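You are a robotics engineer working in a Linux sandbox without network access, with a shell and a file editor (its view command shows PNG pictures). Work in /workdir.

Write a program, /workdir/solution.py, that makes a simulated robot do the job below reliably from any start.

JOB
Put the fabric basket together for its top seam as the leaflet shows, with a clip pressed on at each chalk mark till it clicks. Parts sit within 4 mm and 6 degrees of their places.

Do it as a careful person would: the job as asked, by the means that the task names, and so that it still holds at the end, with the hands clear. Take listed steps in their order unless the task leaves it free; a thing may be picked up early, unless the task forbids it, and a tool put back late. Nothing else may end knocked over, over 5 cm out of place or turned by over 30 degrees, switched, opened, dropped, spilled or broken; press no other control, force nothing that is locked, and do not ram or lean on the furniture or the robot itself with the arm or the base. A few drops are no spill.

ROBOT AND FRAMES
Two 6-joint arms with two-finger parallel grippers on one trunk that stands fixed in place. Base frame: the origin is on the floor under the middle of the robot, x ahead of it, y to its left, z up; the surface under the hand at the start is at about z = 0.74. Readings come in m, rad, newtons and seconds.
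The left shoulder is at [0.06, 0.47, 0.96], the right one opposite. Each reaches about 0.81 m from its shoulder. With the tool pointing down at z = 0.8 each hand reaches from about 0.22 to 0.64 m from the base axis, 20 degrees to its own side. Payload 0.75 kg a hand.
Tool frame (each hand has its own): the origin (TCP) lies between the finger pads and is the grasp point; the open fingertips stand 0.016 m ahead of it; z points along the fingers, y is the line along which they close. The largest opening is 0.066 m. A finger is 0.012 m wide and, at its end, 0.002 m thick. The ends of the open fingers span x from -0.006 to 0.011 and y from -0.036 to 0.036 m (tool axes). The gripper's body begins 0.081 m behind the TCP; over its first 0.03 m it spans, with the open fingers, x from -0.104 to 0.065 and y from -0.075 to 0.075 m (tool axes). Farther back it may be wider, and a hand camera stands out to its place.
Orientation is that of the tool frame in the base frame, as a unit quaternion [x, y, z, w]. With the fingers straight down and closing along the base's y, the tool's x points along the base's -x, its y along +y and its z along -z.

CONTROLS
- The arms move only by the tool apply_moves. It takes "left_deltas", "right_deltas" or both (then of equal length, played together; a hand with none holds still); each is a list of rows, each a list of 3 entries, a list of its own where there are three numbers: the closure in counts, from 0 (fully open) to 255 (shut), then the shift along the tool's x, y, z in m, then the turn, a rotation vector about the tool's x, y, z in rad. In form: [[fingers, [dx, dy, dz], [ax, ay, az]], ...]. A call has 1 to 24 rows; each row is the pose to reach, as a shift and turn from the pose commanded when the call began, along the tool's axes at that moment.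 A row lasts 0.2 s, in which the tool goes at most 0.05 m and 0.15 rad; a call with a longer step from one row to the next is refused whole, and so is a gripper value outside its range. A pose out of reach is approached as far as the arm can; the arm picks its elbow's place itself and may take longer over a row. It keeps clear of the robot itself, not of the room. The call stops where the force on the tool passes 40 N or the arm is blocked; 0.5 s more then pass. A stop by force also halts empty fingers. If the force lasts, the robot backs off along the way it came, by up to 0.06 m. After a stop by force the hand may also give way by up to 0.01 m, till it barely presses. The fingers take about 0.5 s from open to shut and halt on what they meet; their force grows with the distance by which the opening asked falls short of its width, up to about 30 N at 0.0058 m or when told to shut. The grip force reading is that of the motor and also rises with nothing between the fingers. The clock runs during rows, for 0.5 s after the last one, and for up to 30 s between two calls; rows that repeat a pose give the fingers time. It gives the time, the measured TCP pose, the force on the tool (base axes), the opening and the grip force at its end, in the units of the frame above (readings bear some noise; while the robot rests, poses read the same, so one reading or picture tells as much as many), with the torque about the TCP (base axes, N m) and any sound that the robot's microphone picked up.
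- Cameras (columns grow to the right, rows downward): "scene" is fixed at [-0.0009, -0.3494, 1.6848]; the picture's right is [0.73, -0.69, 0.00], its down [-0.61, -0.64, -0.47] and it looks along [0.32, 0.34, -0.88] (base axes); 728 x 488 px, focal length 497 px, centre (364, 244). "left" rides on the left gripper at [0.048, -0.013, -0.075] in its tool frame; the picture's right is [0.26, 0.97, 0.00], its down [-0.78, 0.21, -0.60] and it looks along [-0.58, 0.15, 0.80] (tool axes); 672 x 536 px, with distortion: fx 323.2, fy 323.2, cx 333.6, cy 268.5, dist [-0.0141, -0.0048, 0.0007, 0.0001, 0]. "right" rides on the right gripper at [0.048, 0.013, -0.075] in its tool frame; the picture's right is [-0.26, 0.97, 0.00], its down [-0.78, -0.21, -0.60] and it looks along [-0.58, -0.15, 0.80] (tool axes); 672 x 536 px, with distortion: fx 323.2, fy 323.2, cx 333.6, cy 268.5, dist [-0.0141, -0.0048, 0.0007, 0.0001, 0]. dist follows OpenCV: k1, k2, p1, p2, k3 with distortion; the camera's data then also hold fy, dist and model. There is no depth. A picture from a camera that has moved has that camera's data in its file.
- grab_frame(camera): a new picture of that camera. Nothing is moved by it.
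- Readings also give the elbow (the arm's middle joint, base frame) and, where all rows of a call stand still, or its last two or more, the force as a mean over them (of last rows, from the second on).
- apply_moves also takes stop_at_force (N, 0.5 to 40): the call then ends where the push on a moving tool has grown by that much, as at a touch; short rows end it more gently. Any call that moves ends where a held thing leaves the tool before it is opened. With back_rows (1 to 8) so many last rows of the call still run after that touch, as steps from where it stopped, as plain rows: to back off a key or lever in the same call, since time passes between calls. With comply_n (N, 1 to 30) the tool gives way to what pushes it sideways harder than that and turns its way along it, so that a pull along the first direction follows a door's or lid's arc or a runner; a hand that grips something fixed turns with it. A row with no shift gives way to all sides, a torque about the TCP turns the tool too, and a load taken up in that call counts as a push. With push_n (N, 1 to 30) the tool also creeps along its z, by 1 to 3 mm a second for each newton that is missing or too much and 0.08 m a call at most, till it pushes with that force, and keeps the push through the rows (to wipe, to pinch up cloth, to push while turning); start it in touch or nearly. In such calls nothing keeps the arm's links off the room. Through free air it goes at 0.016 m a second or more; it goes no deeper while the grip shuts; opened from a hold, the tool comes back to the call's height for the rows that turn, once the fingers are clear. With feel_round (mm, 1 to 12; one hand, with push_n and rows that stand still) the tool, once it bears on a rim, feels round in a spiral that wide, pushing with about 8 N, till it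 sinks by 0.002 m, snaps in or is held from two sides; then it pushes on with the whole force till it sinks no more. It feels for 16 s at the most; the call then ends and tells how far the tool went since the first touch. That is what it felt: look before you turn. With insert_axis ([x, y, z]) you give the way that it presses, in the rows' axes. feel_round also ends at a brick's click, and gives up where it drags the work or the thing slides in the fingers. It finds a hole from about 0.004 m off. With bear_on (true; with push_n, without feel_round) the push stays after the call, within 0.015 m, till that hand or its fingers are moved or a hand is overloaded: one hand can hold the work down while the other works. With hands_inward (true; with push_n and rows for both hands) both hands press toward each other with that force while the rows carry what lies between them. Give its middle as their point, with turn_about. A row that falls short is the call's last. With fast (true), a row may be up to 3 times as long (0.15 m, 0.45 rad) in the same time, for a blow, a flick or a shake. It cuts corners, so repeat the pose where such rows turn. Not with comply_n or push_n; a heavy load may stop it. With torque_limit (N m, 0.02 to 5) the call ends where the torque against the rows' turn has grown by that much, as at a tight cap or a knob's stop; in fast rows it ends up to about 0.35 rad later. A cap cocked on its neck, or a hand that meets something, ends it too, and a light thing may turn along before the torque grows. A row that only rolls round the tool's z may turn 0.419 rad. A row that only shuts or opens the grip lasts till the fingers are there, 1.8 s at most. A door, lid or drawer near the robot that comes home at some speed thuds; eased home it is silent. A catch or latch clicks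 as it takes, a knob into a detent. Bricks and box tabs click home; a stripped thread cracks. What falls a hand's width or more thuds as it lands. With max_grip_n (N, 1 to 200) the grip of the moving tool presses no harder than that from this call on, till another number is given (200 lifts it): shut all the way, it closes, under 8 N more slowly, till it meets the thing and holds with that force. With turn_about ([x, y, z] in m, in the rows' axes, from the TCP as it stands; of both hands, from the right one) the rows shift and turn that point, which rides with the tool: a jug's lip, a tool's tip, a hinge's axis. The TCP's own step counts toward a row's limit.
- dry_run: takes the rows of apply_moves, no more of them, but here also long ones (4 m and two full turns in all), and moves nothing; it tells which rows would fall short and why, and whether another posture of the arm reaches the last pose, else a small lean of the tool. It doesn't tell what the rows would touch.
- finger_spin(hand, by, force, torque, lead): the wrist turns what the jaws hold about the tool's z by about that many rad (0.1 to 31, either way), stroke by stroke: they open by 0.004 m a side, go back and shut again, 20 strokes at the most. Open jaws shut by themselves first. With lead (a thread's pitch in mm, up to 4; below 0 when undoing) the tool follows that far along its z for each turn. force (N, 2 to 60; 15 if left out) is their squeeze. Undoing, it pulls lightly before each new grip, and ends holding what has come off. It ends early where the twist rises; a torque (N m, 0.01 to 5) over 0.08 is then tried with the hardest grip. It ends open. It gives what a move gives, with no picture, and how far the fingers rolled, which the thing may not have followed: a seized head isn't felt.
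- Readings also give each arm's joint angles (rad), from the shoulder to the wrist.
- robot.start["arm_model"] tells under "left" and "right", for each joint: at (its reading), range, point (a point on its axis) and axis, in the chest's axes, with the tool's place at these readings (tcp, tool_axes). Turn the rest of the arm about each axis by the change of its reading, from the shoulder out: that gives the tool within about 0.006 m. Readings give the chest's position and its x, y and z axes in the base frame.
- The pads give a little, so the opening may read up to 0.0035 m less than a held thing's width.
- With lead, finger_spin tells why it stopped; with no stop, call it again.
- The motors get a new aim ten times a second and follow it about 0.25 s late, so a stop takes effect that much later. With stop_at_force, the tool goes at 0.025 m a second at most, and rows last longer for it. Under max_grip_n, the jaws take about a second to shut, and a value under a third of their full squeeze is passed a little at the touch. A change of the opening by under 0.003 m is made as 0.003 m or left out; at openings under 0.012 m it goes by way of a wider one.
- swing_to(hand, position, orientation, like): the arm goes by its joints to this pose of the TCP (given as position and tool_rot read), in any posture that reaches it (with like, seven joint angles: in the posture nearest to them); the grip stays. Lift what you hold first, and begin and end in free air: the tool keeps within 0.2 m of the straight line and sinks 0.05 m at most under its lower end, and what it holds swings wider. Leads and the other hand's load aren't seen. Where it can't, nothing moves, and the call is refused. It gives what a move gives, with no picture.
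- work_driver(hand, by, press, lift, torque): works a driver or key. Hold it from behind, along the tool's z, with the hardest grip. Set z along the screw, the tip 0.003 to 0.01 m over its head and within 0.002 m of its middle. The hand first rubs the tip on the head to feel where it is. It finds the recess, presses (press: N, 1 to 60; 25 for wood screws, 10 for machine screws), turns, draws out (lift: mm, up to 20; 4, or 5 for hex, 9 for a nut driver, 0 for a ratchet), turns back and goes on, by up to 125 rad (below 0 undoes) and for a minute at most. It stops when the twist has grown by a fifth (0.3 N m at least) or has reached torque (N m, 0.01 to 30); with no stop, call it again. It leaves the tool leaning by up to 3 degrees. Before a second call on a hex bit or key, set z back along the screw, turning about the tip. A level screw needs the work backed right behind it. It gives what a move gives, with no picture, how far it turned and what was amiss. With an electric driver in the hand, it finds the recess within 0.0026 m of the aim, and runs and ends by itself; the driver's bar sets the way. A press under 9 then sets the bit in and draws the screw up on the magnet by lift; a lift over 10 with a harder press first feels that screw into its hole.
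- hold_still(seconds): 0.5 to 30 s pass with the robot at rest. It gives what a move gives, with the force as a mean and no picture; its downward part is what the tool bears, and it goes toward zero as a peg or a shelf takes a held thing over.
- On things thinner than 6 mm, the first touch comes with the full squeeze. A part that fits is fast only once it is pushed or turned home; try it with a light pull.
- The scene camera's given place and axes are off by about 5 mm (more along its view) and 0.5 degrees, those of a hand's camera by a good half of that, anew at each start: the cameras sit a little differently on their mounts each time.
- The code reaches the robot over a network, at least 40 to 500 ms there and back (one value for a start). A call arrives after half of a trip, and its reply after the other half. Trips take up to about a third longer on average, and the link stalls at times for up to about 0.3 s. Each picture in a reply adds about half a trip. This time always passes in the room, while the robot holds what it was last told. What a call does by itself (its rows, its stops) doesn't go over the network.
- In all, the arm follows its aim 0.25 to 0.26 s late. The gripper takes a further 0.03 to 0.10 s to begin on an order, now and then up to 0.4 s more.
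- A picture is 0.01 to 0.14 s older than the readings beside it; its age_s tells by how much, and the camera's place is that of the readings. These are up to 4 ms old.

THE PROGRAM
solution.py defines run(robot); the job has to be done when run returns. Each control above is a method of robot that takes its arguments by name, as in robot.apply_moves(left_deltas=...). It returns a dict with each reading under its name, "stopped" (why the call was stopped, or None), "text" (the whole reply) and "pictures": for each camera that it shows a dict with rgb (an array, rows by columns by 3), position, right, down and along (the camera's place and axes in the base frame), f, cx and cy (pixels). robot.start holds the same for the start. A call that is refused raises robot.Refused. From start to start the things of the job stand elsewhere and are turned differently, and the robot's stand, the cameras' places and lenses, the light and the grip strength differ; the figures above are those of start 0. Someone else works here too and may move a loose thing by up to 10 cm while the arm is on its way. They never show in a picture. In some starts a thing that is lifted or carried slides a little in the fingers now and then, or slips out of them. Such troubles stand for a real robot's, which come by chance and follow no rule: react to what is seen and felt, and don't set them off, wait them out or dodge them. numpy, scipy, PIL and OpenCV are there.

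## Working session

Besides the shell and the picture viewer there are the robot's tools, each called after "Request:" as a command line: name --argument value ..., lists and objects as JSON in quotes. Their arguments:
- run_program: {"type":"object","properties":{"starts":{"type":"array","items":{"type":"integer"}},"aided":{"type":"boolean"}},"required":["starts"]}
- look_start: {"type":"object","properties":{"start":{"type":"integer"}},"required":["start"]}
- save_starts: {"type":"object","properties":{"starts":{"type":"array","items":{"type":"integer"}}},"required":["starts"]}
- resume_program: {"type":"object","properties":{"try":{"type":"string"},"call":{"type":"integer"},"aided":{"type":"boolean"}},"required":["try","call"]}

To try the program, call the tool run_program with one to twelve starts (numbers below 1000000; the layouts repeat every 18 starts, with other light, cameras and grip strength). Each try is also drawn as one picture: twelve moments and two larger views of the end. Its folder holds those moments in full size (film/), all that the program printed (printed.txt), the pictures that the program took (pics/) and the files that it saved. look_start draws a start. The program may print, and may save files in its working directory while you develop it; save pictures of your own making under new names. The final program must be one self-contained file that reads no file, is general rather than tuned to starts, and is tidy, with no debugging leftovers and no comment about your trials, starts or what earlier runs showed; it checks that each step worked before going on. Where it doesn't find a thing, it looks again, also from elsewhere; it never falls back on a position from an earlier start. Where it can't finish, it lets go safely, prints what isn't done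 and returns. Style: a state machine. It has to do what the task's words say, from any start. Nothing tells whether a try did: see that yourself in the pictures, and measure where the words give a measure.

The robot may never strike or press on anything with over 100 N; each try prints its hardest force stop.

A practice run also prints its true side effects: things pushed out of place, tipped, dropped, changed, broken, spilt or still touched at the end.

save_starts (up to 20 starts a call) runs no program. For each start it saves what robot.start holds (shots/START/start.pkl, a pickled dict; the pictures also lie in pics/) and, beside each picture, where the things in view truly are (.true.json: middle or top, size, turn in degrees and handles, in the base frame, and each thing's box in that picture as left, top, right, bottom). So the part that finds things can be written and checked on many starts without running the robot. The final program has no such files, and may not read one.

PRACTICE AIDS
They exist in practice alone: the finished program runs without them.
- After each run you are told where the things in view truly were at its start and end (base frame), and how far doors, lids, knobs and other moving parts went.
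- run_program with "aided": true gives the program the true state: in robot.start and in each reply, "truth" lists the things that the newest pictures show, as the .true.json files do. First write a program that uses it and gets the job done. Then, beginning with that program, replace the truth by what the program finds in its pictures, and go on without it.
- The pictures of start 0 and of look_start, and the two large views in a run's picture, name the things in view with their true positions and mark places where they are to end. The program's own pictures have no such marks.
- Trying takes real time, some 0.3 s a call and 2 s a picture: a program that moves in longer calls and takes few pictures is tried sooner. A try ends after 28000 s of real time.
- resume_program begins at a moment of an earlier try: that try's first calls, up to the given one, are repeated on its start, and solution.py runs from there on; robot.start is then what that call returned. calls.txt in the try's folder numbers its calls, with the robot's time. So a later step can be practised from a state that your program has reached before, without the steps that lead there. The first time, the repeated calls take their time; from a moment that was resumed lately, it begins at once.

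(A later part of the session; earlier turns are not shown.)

```bash
cd /workdir; sed -n 1,520p src/g_job.py
```

```text
# ---------------------------------------------------------------- the job

PARKED = {'left': Pose([0.26, 0.42, 1.02], DOWN), 'right': Pose([0.28, -0.40, 1.02], DOWN)}
HALF_TURN = flat(0, 0, 0, np.pi)
FLIPS = (Pose(), HALF_TURN)
AJAR = 0.026
SHEET_PLAY = (0.002, 0.0004, 0.025, 0.008)
CLIP_VIEWS = ((-0.05, -0.2), (-0.07, 0.13), (-0.07, -0.05), (-0.18, -0.1), (-0.17, 0.2), (-0.17, -0.3),
              (0.0, 0.28), (0.06, -0.05), (0.05, -0.3))


class Part:
    """A big thing that is searched by its colour: its model, outer size, level and the least share of a good fit."""

    def __init__(self, name, model, colour, size, level, need):
        self.name, self.model, self.colour, self.size, self.level, self.need = name, model, colour, size, level, need


SHELL_PART = Part('shell', SHELL, 'deep red', (0.19, 0.14, 0.1), TABLE, 0.72)
LINED_PART = Part('shell', LINED, 'stripes', (0.19, 0.14, 0.1), TABLE, 0.6)
BASKET_PART = Part('shell', BASKET, 'deep red', (0.19, 0.14, 0.1), TABLE, 0.6)
LINING_PART = Part('lining', LINING, 'stripes', (0.18, 0.13, 0.096), MAT, 0.72)
PAD_PART = Part('pad', PAD, 'deep red', (0.167, 0.117, 0.004), MAT, 0.75)
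RACK_PART = Part('rack', RACK, 'felt', (0.28, 0.28, 0.008), TABLE, 0.58)


def pinch(point, yaw, tilt):
    """A tool pose on an upright wall that runs along yaw; the camera is ahead and the fingers lean ahead by tilt."""
    return Pose(point, rz(yaw) @ ry(-tilt) @ rz(np.pi) @ DOWN)


def wall_grips(half_x, half_y, z, tilts, ways=(90, -90), from_corner=1.0):
    """Grips on a box's walls, in their middle or at some distance from the corner ahead."""
    walls = zip(rad([0, 180, 90, 270]), (half_x, half_x, half_y, half_y), (half_y, half_y, half_x, half_x))
    return [pinch(rz(a) @ [r, np.sign(b) * max(0, half - from_corner), z], a + b, rad(t))
            for (a, r, half), t, b in product(walls, tilts, rad(ways))]


def upright(pose, level=None):
    return flat(*pose.p[:2], pose.p[2] if level is None else level, pose.yaw)


class Insert:
    """The lining or the pad: its grips, its level at home, and the shell before and after it went in.

    tops are points on it to push on; slack is how far too high they may seem.
    """

    def __init__(self, part, grips, home, before, after, tops, slack):
        self.name, self.part, self.grips, self.home, self.before, self.after = part.name, part, grips, home, before, after
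        self.tops, self.slack = np.array(tops), slack


class Sheet:
    """A stiffener or handle: where it waits in the rack, and its wall and final level in the basket."""

    def __init__(self, name, model, length, height, slot, along, wall, level):
        self.name, self.model, self.length, self.height, self.wall, self.level = name, model, length, height, wall, level
        self.in_rack = flat(slot / 1000, along, 0.008, np.pi / 2)
        self.home = wall.shifted(0, 0, level)
        self.corner = Pose([length / 2, 0, 0])


def inserts():
    lining_grips = wall_grips(0.0873, 0.0623, 0.088, (0, 12, -12, 24, -24, 35), (-90,), 0.033)
    tab_grips = [pinch([0, 0, 0.03], a, rad(t)) for t in (0, 10, -10, 20, -20, 28, -28) for a in (0, np.pi)]
    ways = np.array([[1, 0, 0], [-1, 0, 0], [0, 1, 0], [0, -1, 0]])
    return [Insert(LINING_PART, lining_grips, 0.004, SHELL_PART, LINED_PART, ways * [0.087, 0.062, 0] + 0.096 * UP, 0.0035),
            Insert(PAD_PART, tab_grips, 0.007, LINED_PART, BASKET_PART, ways * [0.045, 0.025, 0] + 0.004 * UP, 0.006)]


def sheets():
    long_walls = [flat(0, s * 0.06525, 0) for s in (1, -1)]
    short_walls = [flat(s * 0.09025, 0, 0, np.pi / 2) for s in (1, -1)]
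    return ([Sheet('long stiffener', LONG_CARD, 0.154, 0.092, x, 0.062, w, 0.004) for x, w in zip(SLOTS[1:], long_walls)]
            + [Sheet('short stiffener', SHORT_CARD, 0.104, 0.058, x, -0.09, w, 0.004) for x, w in zip(SLOTS[1:], short_walls)]
            + [Sheet('handle', HANDLE, 0.104, 0.104, SLOTS[0], y, w, 0.062) for y, w in zip((-0.072, 0.072), short_walls)])


class Scene:
    """What is known of the things on the table, and what is still to be done."""

    def __init__(self):
        self.place = {'shell': flat(0.45, 0.05, TABLE), 'lining': flat(0.5, 0.38, MAT),
                      'pad': flat(0.38, 0.38, MAT), 'rack': flat(0.44, -0.23, TABLE)}
        self.inserts, self.sheets = inserts(), sheets()
        self.seats = [flat(x / 1000, s * 0.0655, RIM - 0.019) for s in (-1, 1) for x in MARKS]
        self.fitted, self.spots, self.arms = [], [], []
        self.surveyed = self.on_bench = False

    @property
    def basket(self):
        return self.inserts[0].before if self.inserts else BASKET_PART

    def fittings(self, basket):
        return [(model, basket * pose) for model, pose in self.fitted]

    def waiting(self):
        return [(sheet.model, self.place['rack'] * sheet.in_rack) for sheet in self.sheets]

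    def obstacles(self, arm, but=None):
        """The things that an arm has to keep clear of, without its load and the clip at the spot `but`."""
        rack, basket = self.place['rack'], self.place['shell']
        things = [(RACK, rack), (MAT_BULK, flat(0.45, 0.38, TABLE)), PLATE]
        if arm.load not in (None, CLIP):
            things.append((STREWN_BULK, rack))
        things += [(HAND_BULK, other.now) for other in self.arms if other is not arm]
        things += self.waiting()[arm.load in (LONG_CARD, SHORT_CARD, HANDLE):]
        things += [(SPOT_BULK, flat(*p[:2], TABLE)) for p in self.spots if p is not but]
        if not self.surveyed:
            return things + [(MAT_BULK, flat(0.45, y, TABLE + 0.01)) for y in (-0.3, 0.05)]
        if arm.load is not BASKET:
            bulks = {HANDLE: HANDLE_BULK, CLIP: CLIP_BULK}
            things += [(BASKET_BULK, basket)] + [(bulks[m], pose) for m, pose in self.fittings(basket) if m in bulks]
        return things + [(SIDE_WALL, flat(*rack.p))]

    def undone(self):
        return [x.name for x in self.inserts + self.sheets] + ['clip'] * len(self.seats)


class Job:
    """The states of the job are the methods that return the name of the next state."""

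    def __init__(self, robot):
        self.scene = Scene()
        self.left, self.right = self.scene.arms = [Arm(robot, side, self.scene) for side in ('left', 'right')]
        self.place = self.scene.place
        self.source = self.target = self.bench = self.planned = self.hold = self.failed = None
        self.setbacks = self.effort = 0
        self.astray, self.skew = False, Pose()

    # ------------------------------------------------------------ finding and grasping

    def locate(self, arm, part, distance=0.25, swing=0, slant=25, hidden=0.0):
        """Fits a standing part where it was last seen; else searches around, also from other sides.

        hidden: the share of its outline that something else may cover.
        """
        guess = upright(self.place[part.name], part.level)
        spread = (0.01, 0.01, 0.004, 0.015, 0.015, 0.06) if len(arm.sightings) > 2 else (0.02, 0.02, 0.015, 0.05, 0.05, 0.1)
        aim, far = guess.p, distance

        def fit_from(pose):
            others = self.scene.fittings(pose) if part is BASKET_PART else []
            others += [(a.load, a.now * a.held) for a in self.scene.arms if a.load]
            return fit_outline(shot, part.model, pose, spread, (25, 12, 5), others)

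        for attempt in range(8):
            shot = arm.look_at(aim * [1, 1, 0] + [0, 0, part.level + part.size[2] / 2], far, swing, slant)
            fit = fit_from(guess)
            if fit.share < part.need or fit.count <= 90:
                starts = [p * flat(0, 0, 0, a) for p in search_box([shot], part.colour, part.size, part.level, aim, 0.22)
                          for a in (0, -0.15, 0.15)]
                period = np.pi / 2 if part is RACK_PART else np.pi
                starts = [flat(*p.p, guess.yaw + wrap(p.yaw - guess.yaw, period)) for p in starts]
                fit = max([fit] + [fit_from(p) for p in starts], key=lambda f: f.share * (f.count > 90))
            log('  locate', part.name, attempt, f'{fit.share:.2f}', fit.count, pp(fit.pose))  #D
            draw(shot, [fit], part.name)  #D
            if fit.share >= part.need * (1 - hidden) and fit.count > 90:
                guess, self.place[part.name] = upright(fit.pose, part.level), upright(fit.pose)
                if far == distance and np.linalg.norm((guess.p - aim)[:2]) < 0.04:
                    return shot, fit.pose
                aim, far = guess.p, distance
            else:
                swing += (50, -100)[attempt % 2]
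                aim, far = guess.p + 0.08 * (attempt > 1) * rz(2.1 * attempt)[0], 0.38
        raise Setback(f'the {part.name} is not found')

    def calibrate(self, arm, part, views):
        """Learns the arm's joint offsets from several views of one part."""
        name = len(arm.sightings)
        for distance, swing, slant in views:
            before = self.place[part.name]
            shot, pose = self.locate(arm, part, distance, swing, slant)
            if pose.apart(before)[0] > (0.012 if len(arm.sightings) > 2 else 0.035):
                name = len(arm.sightings)
            pose = arm.learn(shot, pose, part.level, part.size[2], name)
            self.place[part.name] = upright(pose, part.level)
            log('  learn', pp(pose), np.degrees(arm.offset))  #D

    def grasp(self, arm, model, pose, hold, thickness, rise=0.03):
        """Centres the open hand on a part, closes it gently and checks the opening."""
        arm.arrive(pose * hold, (0, 0, 0), 0.0008, np.diag([0.5, 1, 0.45]) @ (pose * hold).R.T, rise, 4)
        self.source = arm.goal
        arm.close_on(thickness)
        arm.load, arm.held = model, arm.now.inv() * pose
        log('  grasp', pv(hold), pv(arm.held * hold), arm.gap)  #D
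        if not max(0.0006, thickness - 0.0035) < arm.gap < thickness + 0.002:
            arm.fingers(0.035)
            raise Setback('the grip has missed')

    def pick_up(self, arm, part, pose, hold, thickness):
        """Goes over a big part, looks whether it still stands there and lifts it."""
        arm.fingers(0.036)
        arm.travel(arm.raised(pose * hold, (pose * hold).p[2] + 0.055))
        shot = arm.look()
        fit = fit_outline(shot, part.model, pose, (0.003, 0.003, 0.002, 0.008, 0.008, 0.02), (12, 5), pivot=hold.p)
        log('  before', f'{fit.share:.2f}', fit.count, pv(pose.inv() * fit.pose))  #D
        draw(shot, [fit], 'before')  #D
        if fit.share < 0.66:
            raise Setback(f'the {part.name} is no longer there')
        self.grasp(arm, part.model, upright(fit.pose).shifted(fit.pose(hold.p) - upright(fit.pose)(hold.p)), hold, thickness)
        arm.rise(0.03)

    def see_held(self, arm, shot, play, plain=True):
        """Refits the held part, and tells by how much it has swung in the fingers.

        play: how far it may have slid along and across the pads, turned between them and leant against them.
        plain: the part has to be plain to see; in other pictures a weak fit is passed over.
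        """
        others = [(self.scene.basket.model, self.place['shell'])] * (arm.load is not BASKET)

        def fit_with(wider, swing, reaches):
            spread = np.array([wider * play[0], play[1], wider * play[0], play[3], wider * play[2], play[3]])
            axes = arm.held.R.T ** 2
            return fit_outline(shot, arm.load, arm.now * Pose([0, 0, 0], ry(swing)) * arm.held,
                               np.r_[axes @ spread[:3], axes @ spread[3:]], reaches, others, pivot=arm.held.inv().p)

        fit = fit_with(1, 0, (14, 6))
        if fit.share < 0.72:
            wide = max((fit_with(3, swing, (30, 12, 5)) for swing in np.arange(-3, 4) * 0.09), key=lambda f: f.merit(0.5))
            fit = wide if wide.share > 0.75 and wide.merit(0.5) > fit.merit(0.5) + 10 else fit
        log('  in hand', f'{fit.share:.2f}', fit.count, pv((arm.now * arm.held).inv() * fit.pose))  #D
        draw(shot, [fit, Fit(self.place['shell'])], 'held')  #D
        if not plain and fit.share < 0.75:
            return 0.0
        if fit.share < 0.55:
            raise Setback('the part does not hang in the hand as it should')
        swing = fit.pose.apart(arm.now * arm.held)[1]
        arm.held = arm.now.inv() * fit.pose
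        return swing

    def basket_in(self, shot, arm):
        """Refits the basket in a picture from close above it."""
        before = upright(self.place['shell'], TABLE)
        others = self.scene.fittings(before) + ([(arm.load, arm.now * arm.held)] if arm.load else [])
        fit = max((fit_outline(shot, self.scene.basket.model, before, (far, far, 0.002, 0.008, 0.008, 5 * far), reaches, others)
                   for far, reaches in ((0.0015, (4,)), (0.004, (10, 5)), (0.01, (26, 12, 5)))), key=Fit.merit)
        log('  basket', f'{fit.share:.2f}', fit.count, pv(before.inv() * fit.pose))  #D
        draw(shot, [fit], 'basket')  #D
        if fit.share < 0.4 or fit.count < 15:
            raise Astray('the basket is not where it was')
        self.place['shell'] = fit.pose
        return fit

    def let_sink(self, arm):
        """Lets go of a part that slides home by itself, and feels that it has left the fingers."""
        load, held = arm.load, arm.held
        arm.fingers(AJAR)
        arm.fingers(0)
        if arm.gap > 0.0006:
            arm.load, arm.held = load, held
            raise Blocked('it does not sink in')
        arm.fingers(AJAR)

    def withdraw(self, arm):
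        arm.rise(0.05, 0.015)
        arm.fingers(OPEN)

    def park(self, arm):
        if arm.goal.apart(PARKED[arm.side])[0] > 0.02:
            arm.travel(PARKED[arm.side])

    def next_step(self):
        scene, self.setbacks, self.effort, self.failed = self.scene, 0, 0, None
        if scene.inserts:
            return 'take_insert'
        if not scene.on_bench:
            return 'find_clips'
        return 'take_sheet' if scene.sheets else 'take_clip' if scene.seats else 'finish'

    # ------------------------------------------------------------ states: lining and pad

    def survey(self):
        """Each arm learns its offsets; skew is what then remains between the right arm's view and the left one's."""
        self.park(self.left)
        self.calibrate(self.right, RACK_PART, ((0.33, -30, 25), (0.3, 50, 30), (0.3, -90, 25), (0.26, -10, 45)))
        by_right = upright(self.locate(self.right, SHELL_PART, 0.3)[1], TABLE)
        self.park(self.right)
        self.calibrate(self.left, SHELL_PART, ((0.3, 0, 30), (0.27, 60, 25), (0.27, -50, 25), (0.24, 20, 45)))
        if (np.array(self.place['shell'].apart(by_right)) < [0.035, 0.1]).all():
            self.skew = self.place['shell'] * by_right.inv()
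        self.scene.surveyed = True
        return self.next_step()

    def take_insert(self):
        arm, insert, shell = self.left, self.scene.inserts[0], self.place['shell']
        self.park(self.right)
        arm.fingers(OPEN)
        pose = upright(self.locate(arm, insert.part, 0.24)[1])

        def merit(option):
            start, end = pose * option[0], shell * option[1] * option[0]
            room = arm.leeway(start, start.shifted(0, 0, 0.06), end, end.shifted(0, 0, 0.125))
            return min(room, 0.2) - 0.003 * slope(start) + abs(option[0].p[1]) - 10 * (room < 0)

        hold, self.target = max(((h, f) for h in insert.grips for f in FLIPS), key=merit)
        self.pick_up(arm, insert.part, pose, hold, 0.0025 if insert.part is LINING_PART else 0.004)
        return 'put_insert'

    def lowest(self, tool, heights):
        """The first of some heights at which the fingers, shut or ajar, stay clear of the basket's walls."""
        walls = [(SHELL_BULK, self.place['shell'])]
        return next((z for z in heights if all(clearance(tool(z), gap, walls) > 0.003 for gap in (0.003, AJAR))), heights[-1])

    def over_shell(self, height, corner=np.zeros(3), inset=0.0, lean=0.0):
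        """The tool pose for the held insert; a corner of it may be set in from the walls, with the rest leaning up from it."""
        sx, sy, _ = np.sign(corner)
        part = Pose(corner + [-sx * inset, -sy * inset, height], turn([-0.14 * sy * lean, 0.1 * sx * lean, 0])) * Pose(-corner)
        return self.place['shell'] * self.target * part * self.left.held.inv()

    def see_mouth(self, shot):
        """Refits the shell under the held lining, starting from places at which more of its rim would show."""
        before, lining = upright(self.place['shell'], TABLE), [(LINING, self.left.now * self.left.held)]
        outward = np.sign(before.inv()(shot.camera.p)) * [1, 1, 0]
        fit = max((fit_outline(shot, MOUTH, before * Pose(far * outward), (0.008, 0.008, 0.002, 0.008, 0.008, 0.03), reaches, lining, before)
                   for far, reaches in ((0, (5,)), (0.004, (12, 5)), (0.008, (30, 12, 5)))), key=Fit.merit)
        log('  mouth', f'{fit.share:.2f}', fit.count, pv(before.inv() * fit.pose))  #D
        draw(shot, [fit], 'basket')  #D
        if fit.share < 0.75 or fit.count < 12:
            raise Astray('the shell is not where it was')
        self.place['shell'] = fit.pose

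    def put_insert(self):
        """Lines the part up over the shell, by the hand's camera."""
        arm, lining = self.left, self.scene.inserts[0].part is LINING_PART
        aside = (self.place['shell'] * self.target).R @ (np.sign((arm.held.inv() * arm.mount).p) * [-0.012, -0.012, 0])
        arm.travel(self.over_shell(0.125).shifted(aside * lining), 0.025)
        shot = arm.look()
        self.see_held(arm, shot, (0.002, 0.0006, 0.02, 0.015))
        if lining:
            self.see_mouth(shot)
        for _ in range(4):
            arm.arrive(self.over_shell(0.109), arm.held.p)
            shot = arm.look()
            if lining:
                self.see_held(arm, shot, (0.001, 0.0004, 0.01, 0.01), False)
                self.see_mouth(shot)
            else:
                self.basket_in(shot, arm)
            miss = (self.place['shell'] * self.target).inv() * arm.now * arm.held
            log('   miss', pv(miss), (self.place['shell'] * self.target).R @ miss.p * 1000)  #D
            tell('shell', 'lining', 'pad')  #D
            if np.abs(miss.p[:2]).max() < (0.0015 if lining else 0.0025) and miss.apart(Pose())[1] < 0.014:
                break
        return 'lower_lining' if lining else 'lower_pad'

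    def lower_lining(self):
        """Once it is in the shell's mouth, the lining is held loosely, so that it can't jam."""
        arm = self.left
        arm.sink(self.over_shell(0.087))
        arm.sink(self.over_shell(0.072), step=0.003)
        arm.squeeze(2)
        with suppress(Blocked):
            arm.sink(self.over_shell(self.lowest(self.over_shell, np.arange(0.006, 0.1, 0.001))), step=0.005, stop_at_force=14)
        arm.fingers(AJAR)
        self.withdraw(arm)
        return 'check_insert'

    def lower_pad(self):
        """The pad goes in by one corner, which slides up to the walls; then it is set level and lowered."""
        arm = self.left
        corner = max((np.array([x, y, 0]) for x, y in product((-0.0835, 0.0835), (-0.0585, 0.0585))),
                     key=lambda c: arm.leeway(self.over_shell(0.106, c, 0.004, 1)))
        arm.sink(self.over_shell(0.107, corner, 0.004, 1), self.over_shell(0.091, corner, 0.004, 1), step=0.003)
        arm.sink(self.over_shell(0.09, corner, -0.0025, 1), self.over_shell(0.087, corner, -0.0025), self.over_shell(0.077), step=0.003)
        with suppress(Blocked):
            arm.sink(self.over_shell(self.lowest(self.over_shell, np.arange(0.009, 0.1, 0.001))), step=0.005, stop_at_force=14)
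        arm.fingers(AJAR)
        arm.line(arm.raised(arm.goal, TABLE + 0.15), step=0.015)
        arm.fingers(OPEN)
        return 'check_insert'

    def tamp(self, arm, pose, home, points):
        """Pushes the highest of some points on a part down to its place at home, with the shut fingers."""
        point = max(points, key=lambda p: pose(p)[2] - home(p)[2])
        obstacles = [(SHELL_BULK, self.place['shell']), (SIDE_WALL, flat(*self.place['rack'].p))]
        tools = [pinch(home(point), home.yaw + rad(a), rad(t)) * Pose(-FINGERTIP) for t in (0, 15, -15) for a in (45, 135, 225, 315)]
        tool = max(tools, key=lambda t: min(arm.leeway(t, t.shifted(0, 0, 0.1)) / 50, clearance(t, 0, obstacles) + 0.004, 0.003))
        arm.fingers(0)
        arm.travel(arm.raised(tool, max(tool.p[2] + pose(point)[2] - home(point)[2], TABLE + RIM + 0.016) + 0.02))
        with suppress(Blocked):
            arm.line(tool, step=0.004, stop_at_force=12)
        arm.line(arm.raised(arm.goal, max(arm.goal.p[2] + 0.03, TABLE + 0.15)), step=0.015)
        arm.fingers(OPEN)

    def check_insert(self):
        arm, insert = self.left, self.scene.inserts[0]
        shot, shell = self.locate(arm, insert.after, 0.24, 40 * (self.setbacks % 3), 15, 0.4)
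        home = shell.shifted(0, 0, insert.home)
        fit = max((fit_outline(shot, insert.part.model, home.shifted(0, 0, z), (0.002, 0.002, 0.005, lean, lean, 0.02), reaches,
                               [(insert.before.model, shell)])
                   for z, lean, reaches in [(0, 0.03, (10, 5))] + [(z, 0.1, (24, 10, 5)) for z in np.arange(0.01, 0.1, 0.015)]), key=Fit.merit)
        log('  check', f'{fit.share:.2f}', fit.count, pv(home.inv() * fit.pose))  #D
        draw(shot, [fit], 'check')  #D
        tell('shell', 'lining', 'pad')  #D
        if fit.share < 0.6:
            raise Setback(f'the {insert.name} is not seen in the shell')
        if (fit.pose(insert.tops) - home(insert.tops))[:, 2].max() > insert.slack + 0.0005 * self.setbacks:
            self.tamp(arm, fit.pose, home, insert.tops)
            raise Setback(f'the {insert.name} sat too high')
        self.scene.inserts.pop(0)
        return self.next_step()

    # ------------------------------------------------------------ states: the basket goes beside the rack

    def choose_bench(self):
        """Picks a place beside the rack from which all sheets are in reach.

        Clips that lie there are moved first, and so are those that a jolt might throw off the rack's front edge.
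        """
        rack = self.place['rack']
        xs = np.arange(max(0.42, rack.p[0] - 0.07), 0.515, 0.005)
        benches = [flat(x, rack.p[1] - 0.262, TABLE) for x in xs]

        def in_way(bench):
            return [p for p in self.scene.spots if (np.abs(bench.inv()(p)[:2]) < [0.17, 0.097]).all()]

        def serves(bench):
            return all(self.sheet_plans(sheet, rack * sheet.in_rack, bench, 0.02) for sheet in self.scene.sheets)

        self.bench = next(filter(serves, sorted(benches, key=lambda b: len(in_way(b)) + abs(b.p[0] - 0.45))), benches[0])
        brink = [p for p in self.scene.spots if (np.abs(rack.inv()(p)[:2] + [0.143, 0]) < [0.007, 0.145]).all()]
        blocking = in_way(self.bench) + brink * (self.setbacks == 0 and self.effort < 20)
        log('  bench', pp(self.bench), np.array(blocking) * 1000)  #D
        self.scene.spots.sort(key=lambda p: not any(p is b for b in blocking))
        return 'take_clip' if blocking else 'take_basket'

    def take_basket(self):
        arm = self.right
        arm.fingers(OPEN)
        basket = upright(self.locate(arm, BASKET_PART, 0.25, slant=40)[1])
        wall = [(SIDE_WALL, flat(*self.place['rack'].p))]

        def merit(option):
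            start, end = basket * option[0], self.bench * option[1] * option[0]
            room = arm.leeway(start, start.shifted(0, 0, 0.06), end, end.shifted(0, 0, 0.135))
            return min(room, 0.2) - 0.003 * slope(start) - 10 * (room < 0 or clearance(end, 0.04, wall) < 0.01)

        grips = wall_grips(0.0905, 0.0655, 0.09, (0, 12, -12, 20, -20, 28, -28, 35, -35, 42, -42))
        hold, self.target = max(((h, f) for h in grips for f in FLIPS), key=merit)
        self.pick_up(arm, BASKET_PART, basket, hold, 0.009)
        return 'put_basket'

    def put_basket(self):
        arm, target = self.right, self.bench * self.target
        arm.travel(target.shifted(0, 0, 0.03) * arm.held.inv(), 0.025)
        self.see_held(arm, arm.look(), (0.003, 0.002, 0.05, 0.008), False)
        arm.line(target.shifted(0, 0, -0.002) * arm.held.inv(), step=0.004)
        arm.fingers(0.036)
        self.withdraw(arm)
        self.place['shell'] = upright(target, TABLE) * (HALF_TURN if target.R[0, 0] < 0 else Pose())
        self.scene.on_bench = True
        self.calibrate(arm, BASKET_PART, ((0.24, 0, 25), (0.22, 80, 25), (0.22, -80, 25)))
        return self.next_step()

    # ------------------------------------------------------------ states: stiffeners and handles

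    def sheet_plans(self, sheet, pose, basket, leeway):
        """Grips from which the camera sees the sheet's leading corner, each with its way round in the wall; the best first."""
        arm, options = self.right, []
        obstacles = [(SIDE_WALL, flat(*self.place['rack'].p))]
        for tilt, extra in product((0, 10, 20, 28, 35), (0, 0.0008)):
            lead = 0.036 + (0.0018 + extra) * tilt * (sheet.height + 0.085) / 0.177
            along = max(sheet.length / 2 - lead, -0.022 if sheet.model is HANDLE else 0.02 - sheet.length / 2)
            hold = pinch([along, 0, sheet.height - 0.003 - 10 * along ** 2 * (sheet.model is HANDLE)], 0, rad(tilt))
            for start, wall in product((pose, pose * HALF_TURN), (sheet.wall, sheet.wall * HALF_TURN)):
                end = basket * wall * Pose([0, 0, RIM]) * hold
                room = arm.leeway(start * hold, (start * hold).shifted(0, 0, 0.035),
                                  end.shifted(0, 0, 0.03), end.shifted(0, 0, max(0.02 - sheet.height, sheet.level - RIM)))
                if room > leeway and clearance(end, AJAR, obstacles) > 0:
                    options.append((min(room, 0.18) - (0.003 + extra) * tilt, start, hold, wall))
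        return [option[1:] for option in sorted(options, key=lambda option: -option[0])]

    def take_sheet(self):
        arm, sheet = self.right, self.scene.sheets[0]
        arm.fingers(OPEN)
        if self.setbacks:
            self.locate(arm, RACK_PART, 0.3)
        shot = arm.look_at((self.place['rack'] * sheet.in_rack)([0, 0, 0.6 * sheet.height]), 0.23, 20 * (self.setbacks % 3), 35)
        rack = fit_outline(shot, RACK, self.place['rack'], (0.004, 0.004, 0.002, 0.006, 0.006, 0.02), (12, 5), self.scene.waiting())
        log('  rack', f'{rack.share:.2f}', rack.count, pv(self.place['rack'].inv() * rack.pose))  #D
        self.place['rack'] = upright(rack.pose, TABLE)
        slot = rack.pose * sheet.in_rack
        fit = fit_outline(shot, sheet.model, slot, (0.006, 0.001, 0.001, 0.03, 0.005, 0.006), (16, 6),
                          self.scene.waiting()[1:] + [(RACK, rack.pose)], pivot=(0, 0, 0.01))
        log('  sheet', f'{fit.share:.2f}', fit.count, pv(slot.inv() * fit.pose))  #D
        draw(shot, [rack, fit], 'sheet')  #D
        if rack.share < 0.45 or fit.share < 0.45:
            raise Setback(f'the {sheet.name} is not in its slot')
        pose = upright(slot * Pose(slot.inv()(fit.pose([0, 0, 0.01])) * [1, 0.5, 0]))
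        plans = self.sheet_plans(sheet, pose, self.place['shell'], -0.04)
        if not plans:
            raise Blocked(f'the {sheet.name} is out of reach')
        pose, hold, self.target = plans[0]
        arm.fingers(0.03)
        arm.travel(arm.raised(pose * hold, (pose * hold).p[2] + 0.04))
        self.grasp(arm, sheet.model, pose, hold, 0.002)
        got = arm.held.inv()
        arm.held = Pose(got.p * [1, 0, 1], ry(turn_of(got.R @ hold.R.T)[1]) @ hold.R).inv()
        arm.rise(0.035, 0.006)
        log('      lifted', (arm.now.p - arm.goal.p) * 1000, arm.force)  #D
        return 'put_sheet'

    def see_gap(self, shot):
        """Refits the basket to the part of its rim where the held sheet's leading corner goes."""
        arm, sheet = self.right, self.scene.sheets[0]
        spot = self.target([sheet.length / 2 - 0.0006 * slope(arm.held), 0, RIM])
        fit = match_rim(shot, self.place['shell'], spot, [(arm.load, arm.now * arm.held)])
        log('  gap', f'{fit.share:.2f}', fit.count, self.target.R.T @ (self.place['shell'].inv() * fit.pose).p * 1000)  #D
        draw(shot, [Fit(arm.now * arm.held), fit], 'over')  #D
        if fit.share > 0.6 and fit.count > 12:
            self.place['shell'] = fit.pose

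    def over_gap(self, ahead, height, out=0.0, lift=0.01, sway=0.0):
        """The tool pose that has the held sheet's leading corner at a place over its gap, and its other end lifted."""
        sheet = self.scene.sheets[0]
        out += (0, 0, 0.0008, -0.0008)[self.setbacks % 4]
```

```bash
cd /workdir; sed -n 520,880p src/g_job.py
```

```text
        out += (0, 0, 0.0008, -0.0008)[self.setbacks % 4]
        corner = Pose([sheet.length / 2 + ahead, out, RIM + height], rz(sway) @ ry(lift / sheet.length))
        return self.place['shell'] * self.target * corner * sheet.corner.inv() * self.right.held.inv()

    def off_gap(self):
        """How far the held sheet's leading corner lies to the side of where it should."""
        arm, corner = self.right, (self.right.held * self.scene.sheets[0].corner).p
        off = (self.over_gap(0, 0)(corner) - arm.now(corner)) @ (self.place['shell'] * self.target).R
        log('   miss', off * 1000)  #D
        return abs(off[1])

    def put_sheet(self):
        """Lines the tilted sheet's leading corner up over its gap."""
        arm, sheet = self.right, self.scene.sheets[0]

        def arrive(*where):
            across = np.diag([0.3, 1, 0.3]) @ (self.place['shell'] * self.target).R.T
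            arm.arrive(self.over_gap(*where), (arm.held * sheet.corner).p, 0.0004, across, 0.018, 4)
            return arm.look()

        arm.travel(self.over_gap(-0.003, 0.02, 0.04 * np.sign(self.target.inv().p[1])), 0.03)
        shot = arm.look()
        self.basket_in(shot, arm)
        self.see_held(arm, shot, SHEET_PLAY)
        shot = arrive(-0.003, 0.007, 0.011)
        self.see_held(arm, shot, SHEET_PLAY, False)
        self.see_gap(shot)
        for _ in range(3):
            self.see_gap(arrive(-0.003, 0.003))
            if self.off_gap() < 0.0006:
                break
        return 'lower_sheet'

    def lower_sheet(self):
        """The sheet goes in by its leading corner, slides up to the rib there, and is set level.

        A handle sways meanwhile, so that its second leg finds the gap.
        """
        arm, sheet = self.right, self.scene.sheets[0]
        arm.sink(arm.goal.shifted(0, 0, -0.008), step=0.0015)
        arm.line(self.over_gap(0.0015, -0.006), step=0.0015)
        if sheet.model is HANDLE:
            arm.line(*(self.over_gap(0.0015, -0.0065 - 0.0004 * i, sway=0.03 * np.sin(i * np.pi / 6)) for i in range(1, 25)))
        arm.sink(self.over_gap(0.0015, -0.02), step=0.0015)
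        shot = arm.look()
        self.see_gap(shot)
        if self.see_held(arm, shot, SHEET_PLAY, False) > rad(2) or self.off_gap() > 0.003:
            raise Blocked(f'the {sheet.name} has missed its gap')
        depth = self.lowest(lambda d: self.over_gap(0, -d, lift=0), np.arange(RIM - sheet.level - 0.002, 0, -0.001))
        arm.sink(self.over_gap(0, -0.022, lift=0), self.over_gap(0, -depth, lift=0), step=0.004, stop_at_force=14)
        if sheet.model is not HANDLE:
            self.let_sink(arm)
        arm.fingers(AJAR)
        self.withdraw(arm)
        return 'check_sheet'

    def check_sheet(self):
        arm, sheet = self.right, self.scene.sheets[0]
        if sheet.model is HANDLE:
            basket = self.place['shell']
            home = basket * sheet.home
            shot = arm.look_at(home([0, 0, 0.05]), 0.22, 0, 45)
            basket = self.basket_in(shot, arm).pose
            home = basket * sheet.home
            fit = fit_outline(shot, HANDLE, home, (0.002, 0.0005, 0.004, 0.03, 0.05, 0.005), (14, 6), [(BASKET, basket)], pivot=(0, 0, 0.03))
            log('  check', f'{fit.share:.2f}', fit.count, pv(home.inv() * fit.pose))  #D
            draw(shot, [fit], 'check')  #D
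            if fit.share < 0.55:
                raise Setback('the handle is not seen in its place')
            tops = np.array([[-0.02, 0, 0.1], [0.02, 0, 0.1]])
            if (fit.pose(tops) - home(tops))[:, 2].max() > 0.0055 + 0.0005 * self.setbacks:
                self.tamp(arm, fit.pose, home, tops)
                raise Setback('the handle sat too high')
        else: draw(arm.look(), [], 'after')  #D
        tell('stiff', 'handle', 'shell')  #D
        self.scene.fitted.append((sheet.model, sheet.home))
        self.scene.sheets.pop(0)
        self.scene.spots.clear()
        return self.next_step()

    # ------------------------------------------------------------ states: clips

    def see_clips(self, point, distance, swing):
        """Looks at a part of the table and notes the loose clips there."""
        scene, shot = self.scene, self.right.look_at(point, distance, swing, 15, [PLATE])
        fast = np.array([pose(CLIP_MIDDLE) for model, pose in scene.fittings(self.place['shell']) if model is CLIP] + [[0, 0, 0]])
        for spot in green_spots(shot):
            x, y, _ = self.place['rack'].inv()(spot)
            on_rim = np.linalg.norm(np.cross(fast - shot.camera.p, unit(spot - shot.camera.p)), axis=1).min() < 0.022
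            if -0.25 < x < 0.17 and -0.43 < y < 0.4 and not on_rim and shot.sample(shot.free, shot.project(spot[None]))[0]:
                if all(np.linalg.norm(spot - p) > 0.018 for p in scene.spots):
                    scene.spots.append(spot)
        log('  spots', np.round(np.array(scene.spots).reshape(-1, 3)[:, :2] * 1000).tolist())  #D
        draw(shot, [], 'spots')  #D

    def find_clips(self):
        scene, rack = self.scene, self.place['rack']
        self.park(self.left)
        self.right.fingers(OPEN)
        self.locate(self.right, RACK_PART, 0.3)
        scene.spots.clear()
        for x, y in CLIP_VIEWS:
            self.see_clips(rack([x, y, 0.02]), 0.28, 40 * (self.setbacks % 3))
            if len(scene.spots) >= len(scene.seats):
                break
        if not scene.spots and scene.on_bench:
            raise Setback('no loose clip is found')
        scene.spots.sort(key=lambda p: np.linalg.norm(p - self.place['shell'].p))
        return 'take_clip' if scene.on_bench else 'choose_bench'

    def way_to(self, tool, obstacles, spare=0.0):
        """The pose, set off or leant to a side if need be, from which the fingers can close on a clip; none without room."""
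        if abs(tool.R[2, 1]) > 0.2 or slope(tool) > 56 or self.right.leeway(tool, tool.shifted(0, 0, 0.03)) < 0.03:
            return None
        ways = (tool * Pose(FINGERTIP + [0, y, 0], rx(lean)) * Pose(-FINGERTIP)
                for lean in (0, 0.2, -0.2)[:3 if spare < 0 else 1] for y in (0, 0.003, -0.003))
        return next((way for way in ways if clearance(way, AJAR, obstacles) > spare and self.right.leeway(way) > 0), None)

    def seat_for(self, hold, obstacles, spare):
        """The next seat, the way round that suits a grip best; none for a grip that can't press the clip on."""
        if abs(hold.R[1, 1]) < 0.9 or slope(hold) > 28 or not self.scene.on_bench:
            return None
        seats = [self.scene.seats[0] * flip for flip in FLIPS]
        tools = [self.place['shell'] * seat * hold for seat in seats]
        merits = [min(self.right.leeway(tool, tool.shifted(0, 0, 0.045)) / 10, clearance(tool, AJAR, obstacles) - spare) for tool in tools]
        return seats[np.argmax(merits)] if max(merits) > 0 else None

    def free_places(self, near):
        """Places on the table and the rack where a clip can be put down, the best first."""
        rack, basket = self.place['rack'], self.place['shell']
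        table = [(x, y, 0) for x in np.arange(-0.15, 0.06, 0.025) for y in (0.185, 0.21, -0.185, -0.22, -0.26, -0.3)]
        lanes = [(x, y, z) for x, z in ((-0.18, 0), (-0.078, 0.008), (-0.02, 0.008)) for y in np.arange(-0.1, 0.13, 0.02)]
        places = [p for p in rack(table + lanes) if all(np.linalg.norm((p - q)[:2]) > 0.04 for q in self.scene.spots if q is not near)
                  and all((np.abs(b.inv()(p)[:2]) > [0.18, 0.11]).any() for b in (basket, self.bench))]
        return sorted(places, key=lambda p: np.linalg.norm((p - near)[:2]) + 20 * (p[2] - TABLE) + 3 * max(0, rack.p[0] - 0.12 - p[0]))

    def rest_for(self, hold, stage, obstacles, near):
        """A pose in which a clip in this grip can be put down, and from which it can be taken on."""
        attitude, lean = stage
        turns, leeway = [ATTITUDES[attitude] * flip for flip in FLIPS], self.right.leeway
        turns = [t for t in turns if abs((t * hold).R[2, 1]) < 0.2 and slope(t * hold) < 56]
        onward = [g for g in CLIP_GRIPS if abs(slope(g) - lean) < 4 and (lean or abs(g.R[1, 1]) > 0.9)]
        for place in self.free_places(near)[:25] if turns else ():
            poses = [flat(*place, yaw) * t for yaw in rad(np.arange(0, 360, 15)) for t in turns]
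            for pose in sorted(poses, key=lambda p: -min(leeway(p * hold), max(leeway(p * g) for g in onward if slope(p * g) < 56)))[:10]:
                if self.way_to(pose * hold, obstacles) and any(self.way_to(pose * g, obstacles) for g in onward):
                    return pose
        return None

    def clip_plan(self, pose, spot):
        """The grip that brings a loose clip nearest to being pressed on, and the pose from which the fingers close."""
        arm, obstacles = self.right, self.scene.obstacles(self.right, spot)
        for spare in (0, -0.003):
            ways = [(hold, self.way_to(pose * hold, obstacles, spare)) for hold in CLIP_GRIPS]
            plans = sorted(((hold, pose.inv() * way) for hold, way in ways if way), key=lambda plan: (
                max(slope(pose * plan[0]), slope(plan[0]) - 7) + 100 * max(0, 0.15 - arm.leeway(pose * plan[0]))
                + np.dot([4000, 200], plan[0].apart(plan[1]))))
            plan = next((p for p in plans if slope(p[0]) < 21 and self.seat_for(p[0], obstacles, 0.003 + 2 * spare)), None)
            for stage in STAGES:
                plan = plan or next((p for p in plans if self.rest_for(p[0], stage, obstacles, spot)), None)
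            if plan:
                return plan
        raise Setback('there is no room to take this clip')

    def see_clip(self, spot):
        """Looks closely from two sides at the clip near a spot."""
        scene, rack = self.scene, self.place['rack']
        screens = [(BASKET_BULK, self.place['shell']), PLATE]
        shots = [self.right.look_at(spot, 0.15, swing + 30 * (self.setbacks % 3), 45, screens) for swing in (-40, 40)]
        nearest = [min(green_spots(shot), key=lambda p: np.linalg.norm(p - spot), default=UP) for shot in shots]
        centre = np.mean([spot] + 2 * [p for p in nearest if np.linalg.norm(p - spot) < 0.03], 0)
        clip = match_clip(shots, centre, rack, screens + [(RACK, rack)])
        for shot in shots: draw(shot, [], 'clip')  #D
        log('  clip', clip.attitude, pp(clip.base), f'{clip.share:.2f}', (centre - spot) * 1000)  #D
        if clip.share < 0.6:
            scene.spots.pop()
            raise Setback('there is no clip at this spot')
        spot[:2] = clip.middle[:2]
        scene.spots[:] = [p for p in scene.spots if p is spot or np.linalg.norm(p - spot) > 0.018]
        return clip

    def take_clip(self):
        arm, scene = self.right, self.scene
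        if not scene.spots:
            return 'find_clips'
        spot = scene.spots[0]
        scene.spots.append(scene.spots.pop(0))
        arm.fingers(OPEN)
        clip = self.see_clip(spot)
        hold, way = self.clip_plan(clip.pose, spot)
        log('  grip', pv(way), round(slope(clip.pose * hold)), round(slope(hold)))  #D
        above = (clip.pose * way).shifted(0, 0, 0.028)
        arm.fingers(AJAR)
        arm.travel(above.shifted(0, 0, 0.015))
        arm.arrive(above, FINGERTIP, 0.002, rise=0.015, tries=2)
        shot = arm.look()
        clip = pinpoint_clip(shot, clip, [(RACK, self.place['rack'])])
        log('  before', pp(clip.base), f'{clip.share:.2f}')  #D
        draw(shot, [], 'before')  #D
        if clip.share < 0.55:
            raise Setback('the clip is no longer there')
        width = 0.014 if abs(hold.R[0, 1]) > 0.9 else 0.012 if slope(hold) < 21 else 0.016
        self.grasp(arm, CLIP, clip.pose, way, width, 0.022)
        self.hold = hold * Pose((arm.held * hold).inv().p * [1, 0, 1])
        self.planned, arm.held = hold, self.hold.inv()
        scene.spots.pop()
        arm.rise(0.028, 0.006)
        return 'press_clip'

    def rest_clip(self):
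        """Puts the clip down to grip it anew; at worst where it lay."""
        arm, obstacles = self.right, self.scene.obstacles(self.right)
        rests = (self.rest_for(self.planned, stage, obstacles, self.source.p) for stage in STAGES)
        target = next(filter(None, rests), self.source * arm.held)
        log('  rest', pp(target), round(slope(target * arm.held.inv())))  #D
        arm.travel(target.shifted(0, 0, 0.025) * arm.held.inv())
        arm.arrive(target.shifted(0, 0, 0.005) * arm.held.inv(), arm.held.p, 0.0015)
        arm.line(target.shifted(0, 0, -0.0005) * arm.held.inv(), step=0.0015)
        log('      down', (arm.now.p - arm.goal.p) * 1000, arm.force)  #D
        arm.fingers(0.032)
        self.note_fall(CLIP, target)
        arm.rise(0.035, 0.006)
        return 'take_clip' if self.scene.on_bench else 'choose_bench'

    def press_clip(self):
        """Lines the clip up over its mark and presses till it clicks; a grip that doesn't serve is changed first."""
        arm, scene = self.right, self.scene
        seat = self.seat_for(arm.held.inv(), scene.obstacles(arm), -0.006)
        if not seat or self.failed == 'press_clip' and self.setbacks % 2 == 0:
            self.failed = None
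            return 'rest_clip'

        def tool(height):
            return (self.place['shell'] * seat).shifted(0, 0, height) * arm.held.inv()

        arm.travel(tool(0.043))
        for _ in range(5):
            shot = arm.look()
            fit = held_clip(shot, arm.now, self.hold.inv())
            log('  in hand', f'{fit.share:.2f}', fit.count, pv(self.hold * arm.now.inv() * fit.pose), 'tilt', round(np.degrees(fit.pose.tilt)), true_clip(fit.pose))  #D
            if fit.share < 0.5:
                draw(shot, [fit], 'lost')  #D
                raise Setback('the clip does not sit in the hand as it should')
            arm.held = arm.now.inv() * fit.pose
            basket = self.basket_in(shot, arm)
            draw(shot, [fit, basket], 'over')  #D
            miss = (self.place['shell'] * seat).inv() * arm.now * arm.held
            log('   miss', pv(miss))  #D
            if (np.abs(miss.p - [0, 0, 0.023]) < [0.0013, 0.001, 0.003]).all() and miss.apart(Pose())[1] < 0.04:
                break
            if miss.tilt > 0.25:
                return 'rest_clip'
            arm.arrive(tool(0.023), arm.held.p, 0.0008)
        else:
            raise Setback('the clip does not come over its mark')
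        arm.heard = ''
        arm.sink(tool(0.012), step=0.003)
        arm.line(tool(-0.001), step=0.003)
        log('      down', (arm.now.p - arm.goal.p) * 1000, arm.force)  #D
        for force in (14, 21, 27):
            arm.press(0.6 * force, 0.85 * force, force, force)
            log('      press', force, (arm.now.p - arm.goal.p) * 1000, arm.force, arm.heard)  #D
            if 'snap' in arm.heard:
                break
        arm.press(0.5 * force, 0.2 * force, 0)
        if 'snap' not in arm.heard:
            raise Setback('the clip has not clicked')
        scene.fitted.append((CLIP, scene.seats.pop(0)))
        arm.fingers(AJAR)
        arm.rise(0.035)
        return self.next_step()

    # ------------------------------------------------------------ states: setbacks and the end

    def recover(self):
        """Backs off and notes where a lost part fell; then the failed step is tried again, from its pick if need be."""
        for arm in self.scene.arms:
            if arm.load and not arm.holding:
                self.note_fall(arm.load, arm.now * arm.held)
            if not arm.holding:
                arm.fingers(max(AJAR, arm.gap))
            if arm.goal.p[2] < 1.0:
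                arm.rise(0.03)
        if not any(arm.holding for arm in self.scene.arms) and self.failed in LOST:
            return LOST[self.failed]
        if self.failed == 'put_insert' and not self.astray and self.setbacks % 2 == 0:
            self.put_back(self.left)
            return 'take_insert'
        self.failed = AGAIN.get(self.failed, self.failed)
        return 'find_basket' if self.failed in NEEDS_BASKET and (self.astray or self.setbacks % 3 == 0) else self.failed

    def put_back(self, arm):
        """Sets the load down where it was gripped."""
        arm.travel(arm.raised(self.source, self.source.p[2] + 0.04))
        with suppress(Blocked):
            arm.line(self.source, step=0.004, stop_at_force=12)
        arm.fingers(max(AJAR, arm.gap))
        self.withdraw(arm)

    def note_fall(self, model, pose):
        if model is CLIP:
            self.scene.spots.insert(0, np.r_[pose(CLIP_MIDDLE)[:2], TABLE + 0.021])
        for part in (LINING_PART, PAD_PART, BASKET_PART):
            if model is part.model:
                self.place[part.name] = upright(pose, part.level)

    def find_basket(self):
        self.park(self.left)
        self.locate(self.right, self.scene.basket, 0.3)
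        if self.scene.inserts:
            self.place['shell'] = self.skew * self.place['shell']
            self.park(self.right)
        return self.failed

    def finish(self):
        for arm in self.scene.arms:
            arm.fingers(OPEN)
            self.park(arm)
        tell('clip', 'shell')  #D

    def give_up(self):
        """Puts back what a hand still holds, and gets the hands clear."""
        print('Not done:', ', '.join(self.scene.undone()) or 'parking the hands')
        for arm in self.scene.arms:
            with suppress(Setback):
                if arm.holding:
                    self.put_back(arm)
            with suppress(Setback):
                arm.fingers(max(AJAR, arm.gap))
                self.withdraw(arm)
                self.park(arm)

    def advance(self, state):
        """Runs a state, and gives the next one."""
        self.effort += 1
        try:
            return getattr(self, state if self.setbacks < 9 and self.effort < 60 else 'give_up')()
        except Setback as trouble:
            print(f'Setback in {state}: {trouble}')
            log(f'SETBACK in {state}: {trouble}')  #D
            self.setbacks, self.astray = self.setbacks + 1, isinstance(trouble, Astray)
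            if state not in ('recover', 'find_basket'):
                self.failed = state
            return 'recover'


AGAIN = {'lower_lining': 'put_insert', 'lower_pad': 'put_insert', 'lower_sheet': 'put_sheet'}
LOST = {'put_insert': 'take_insert', 'lower_lining': 'check_insert', 'lower_pad': 'check_insert', 'put_basket': 'take_basket',
        'put_sheet': 'take_sheet', 'lower_sheet': 'check_sheet', 'rest_clip': 'take_clip',
        'press_clip': 'take_clip'}
NEEDS_BASKET = ('put_insert', 'put_sheet', 'check_sheet', 'press_clip')


def run(robot):
    job, state = Job(robot), 'survey'
    job, state = dev_job(robot)  #D
    while state:
        checkpoint(job, state)  #D
        state = job.advance(state)
```

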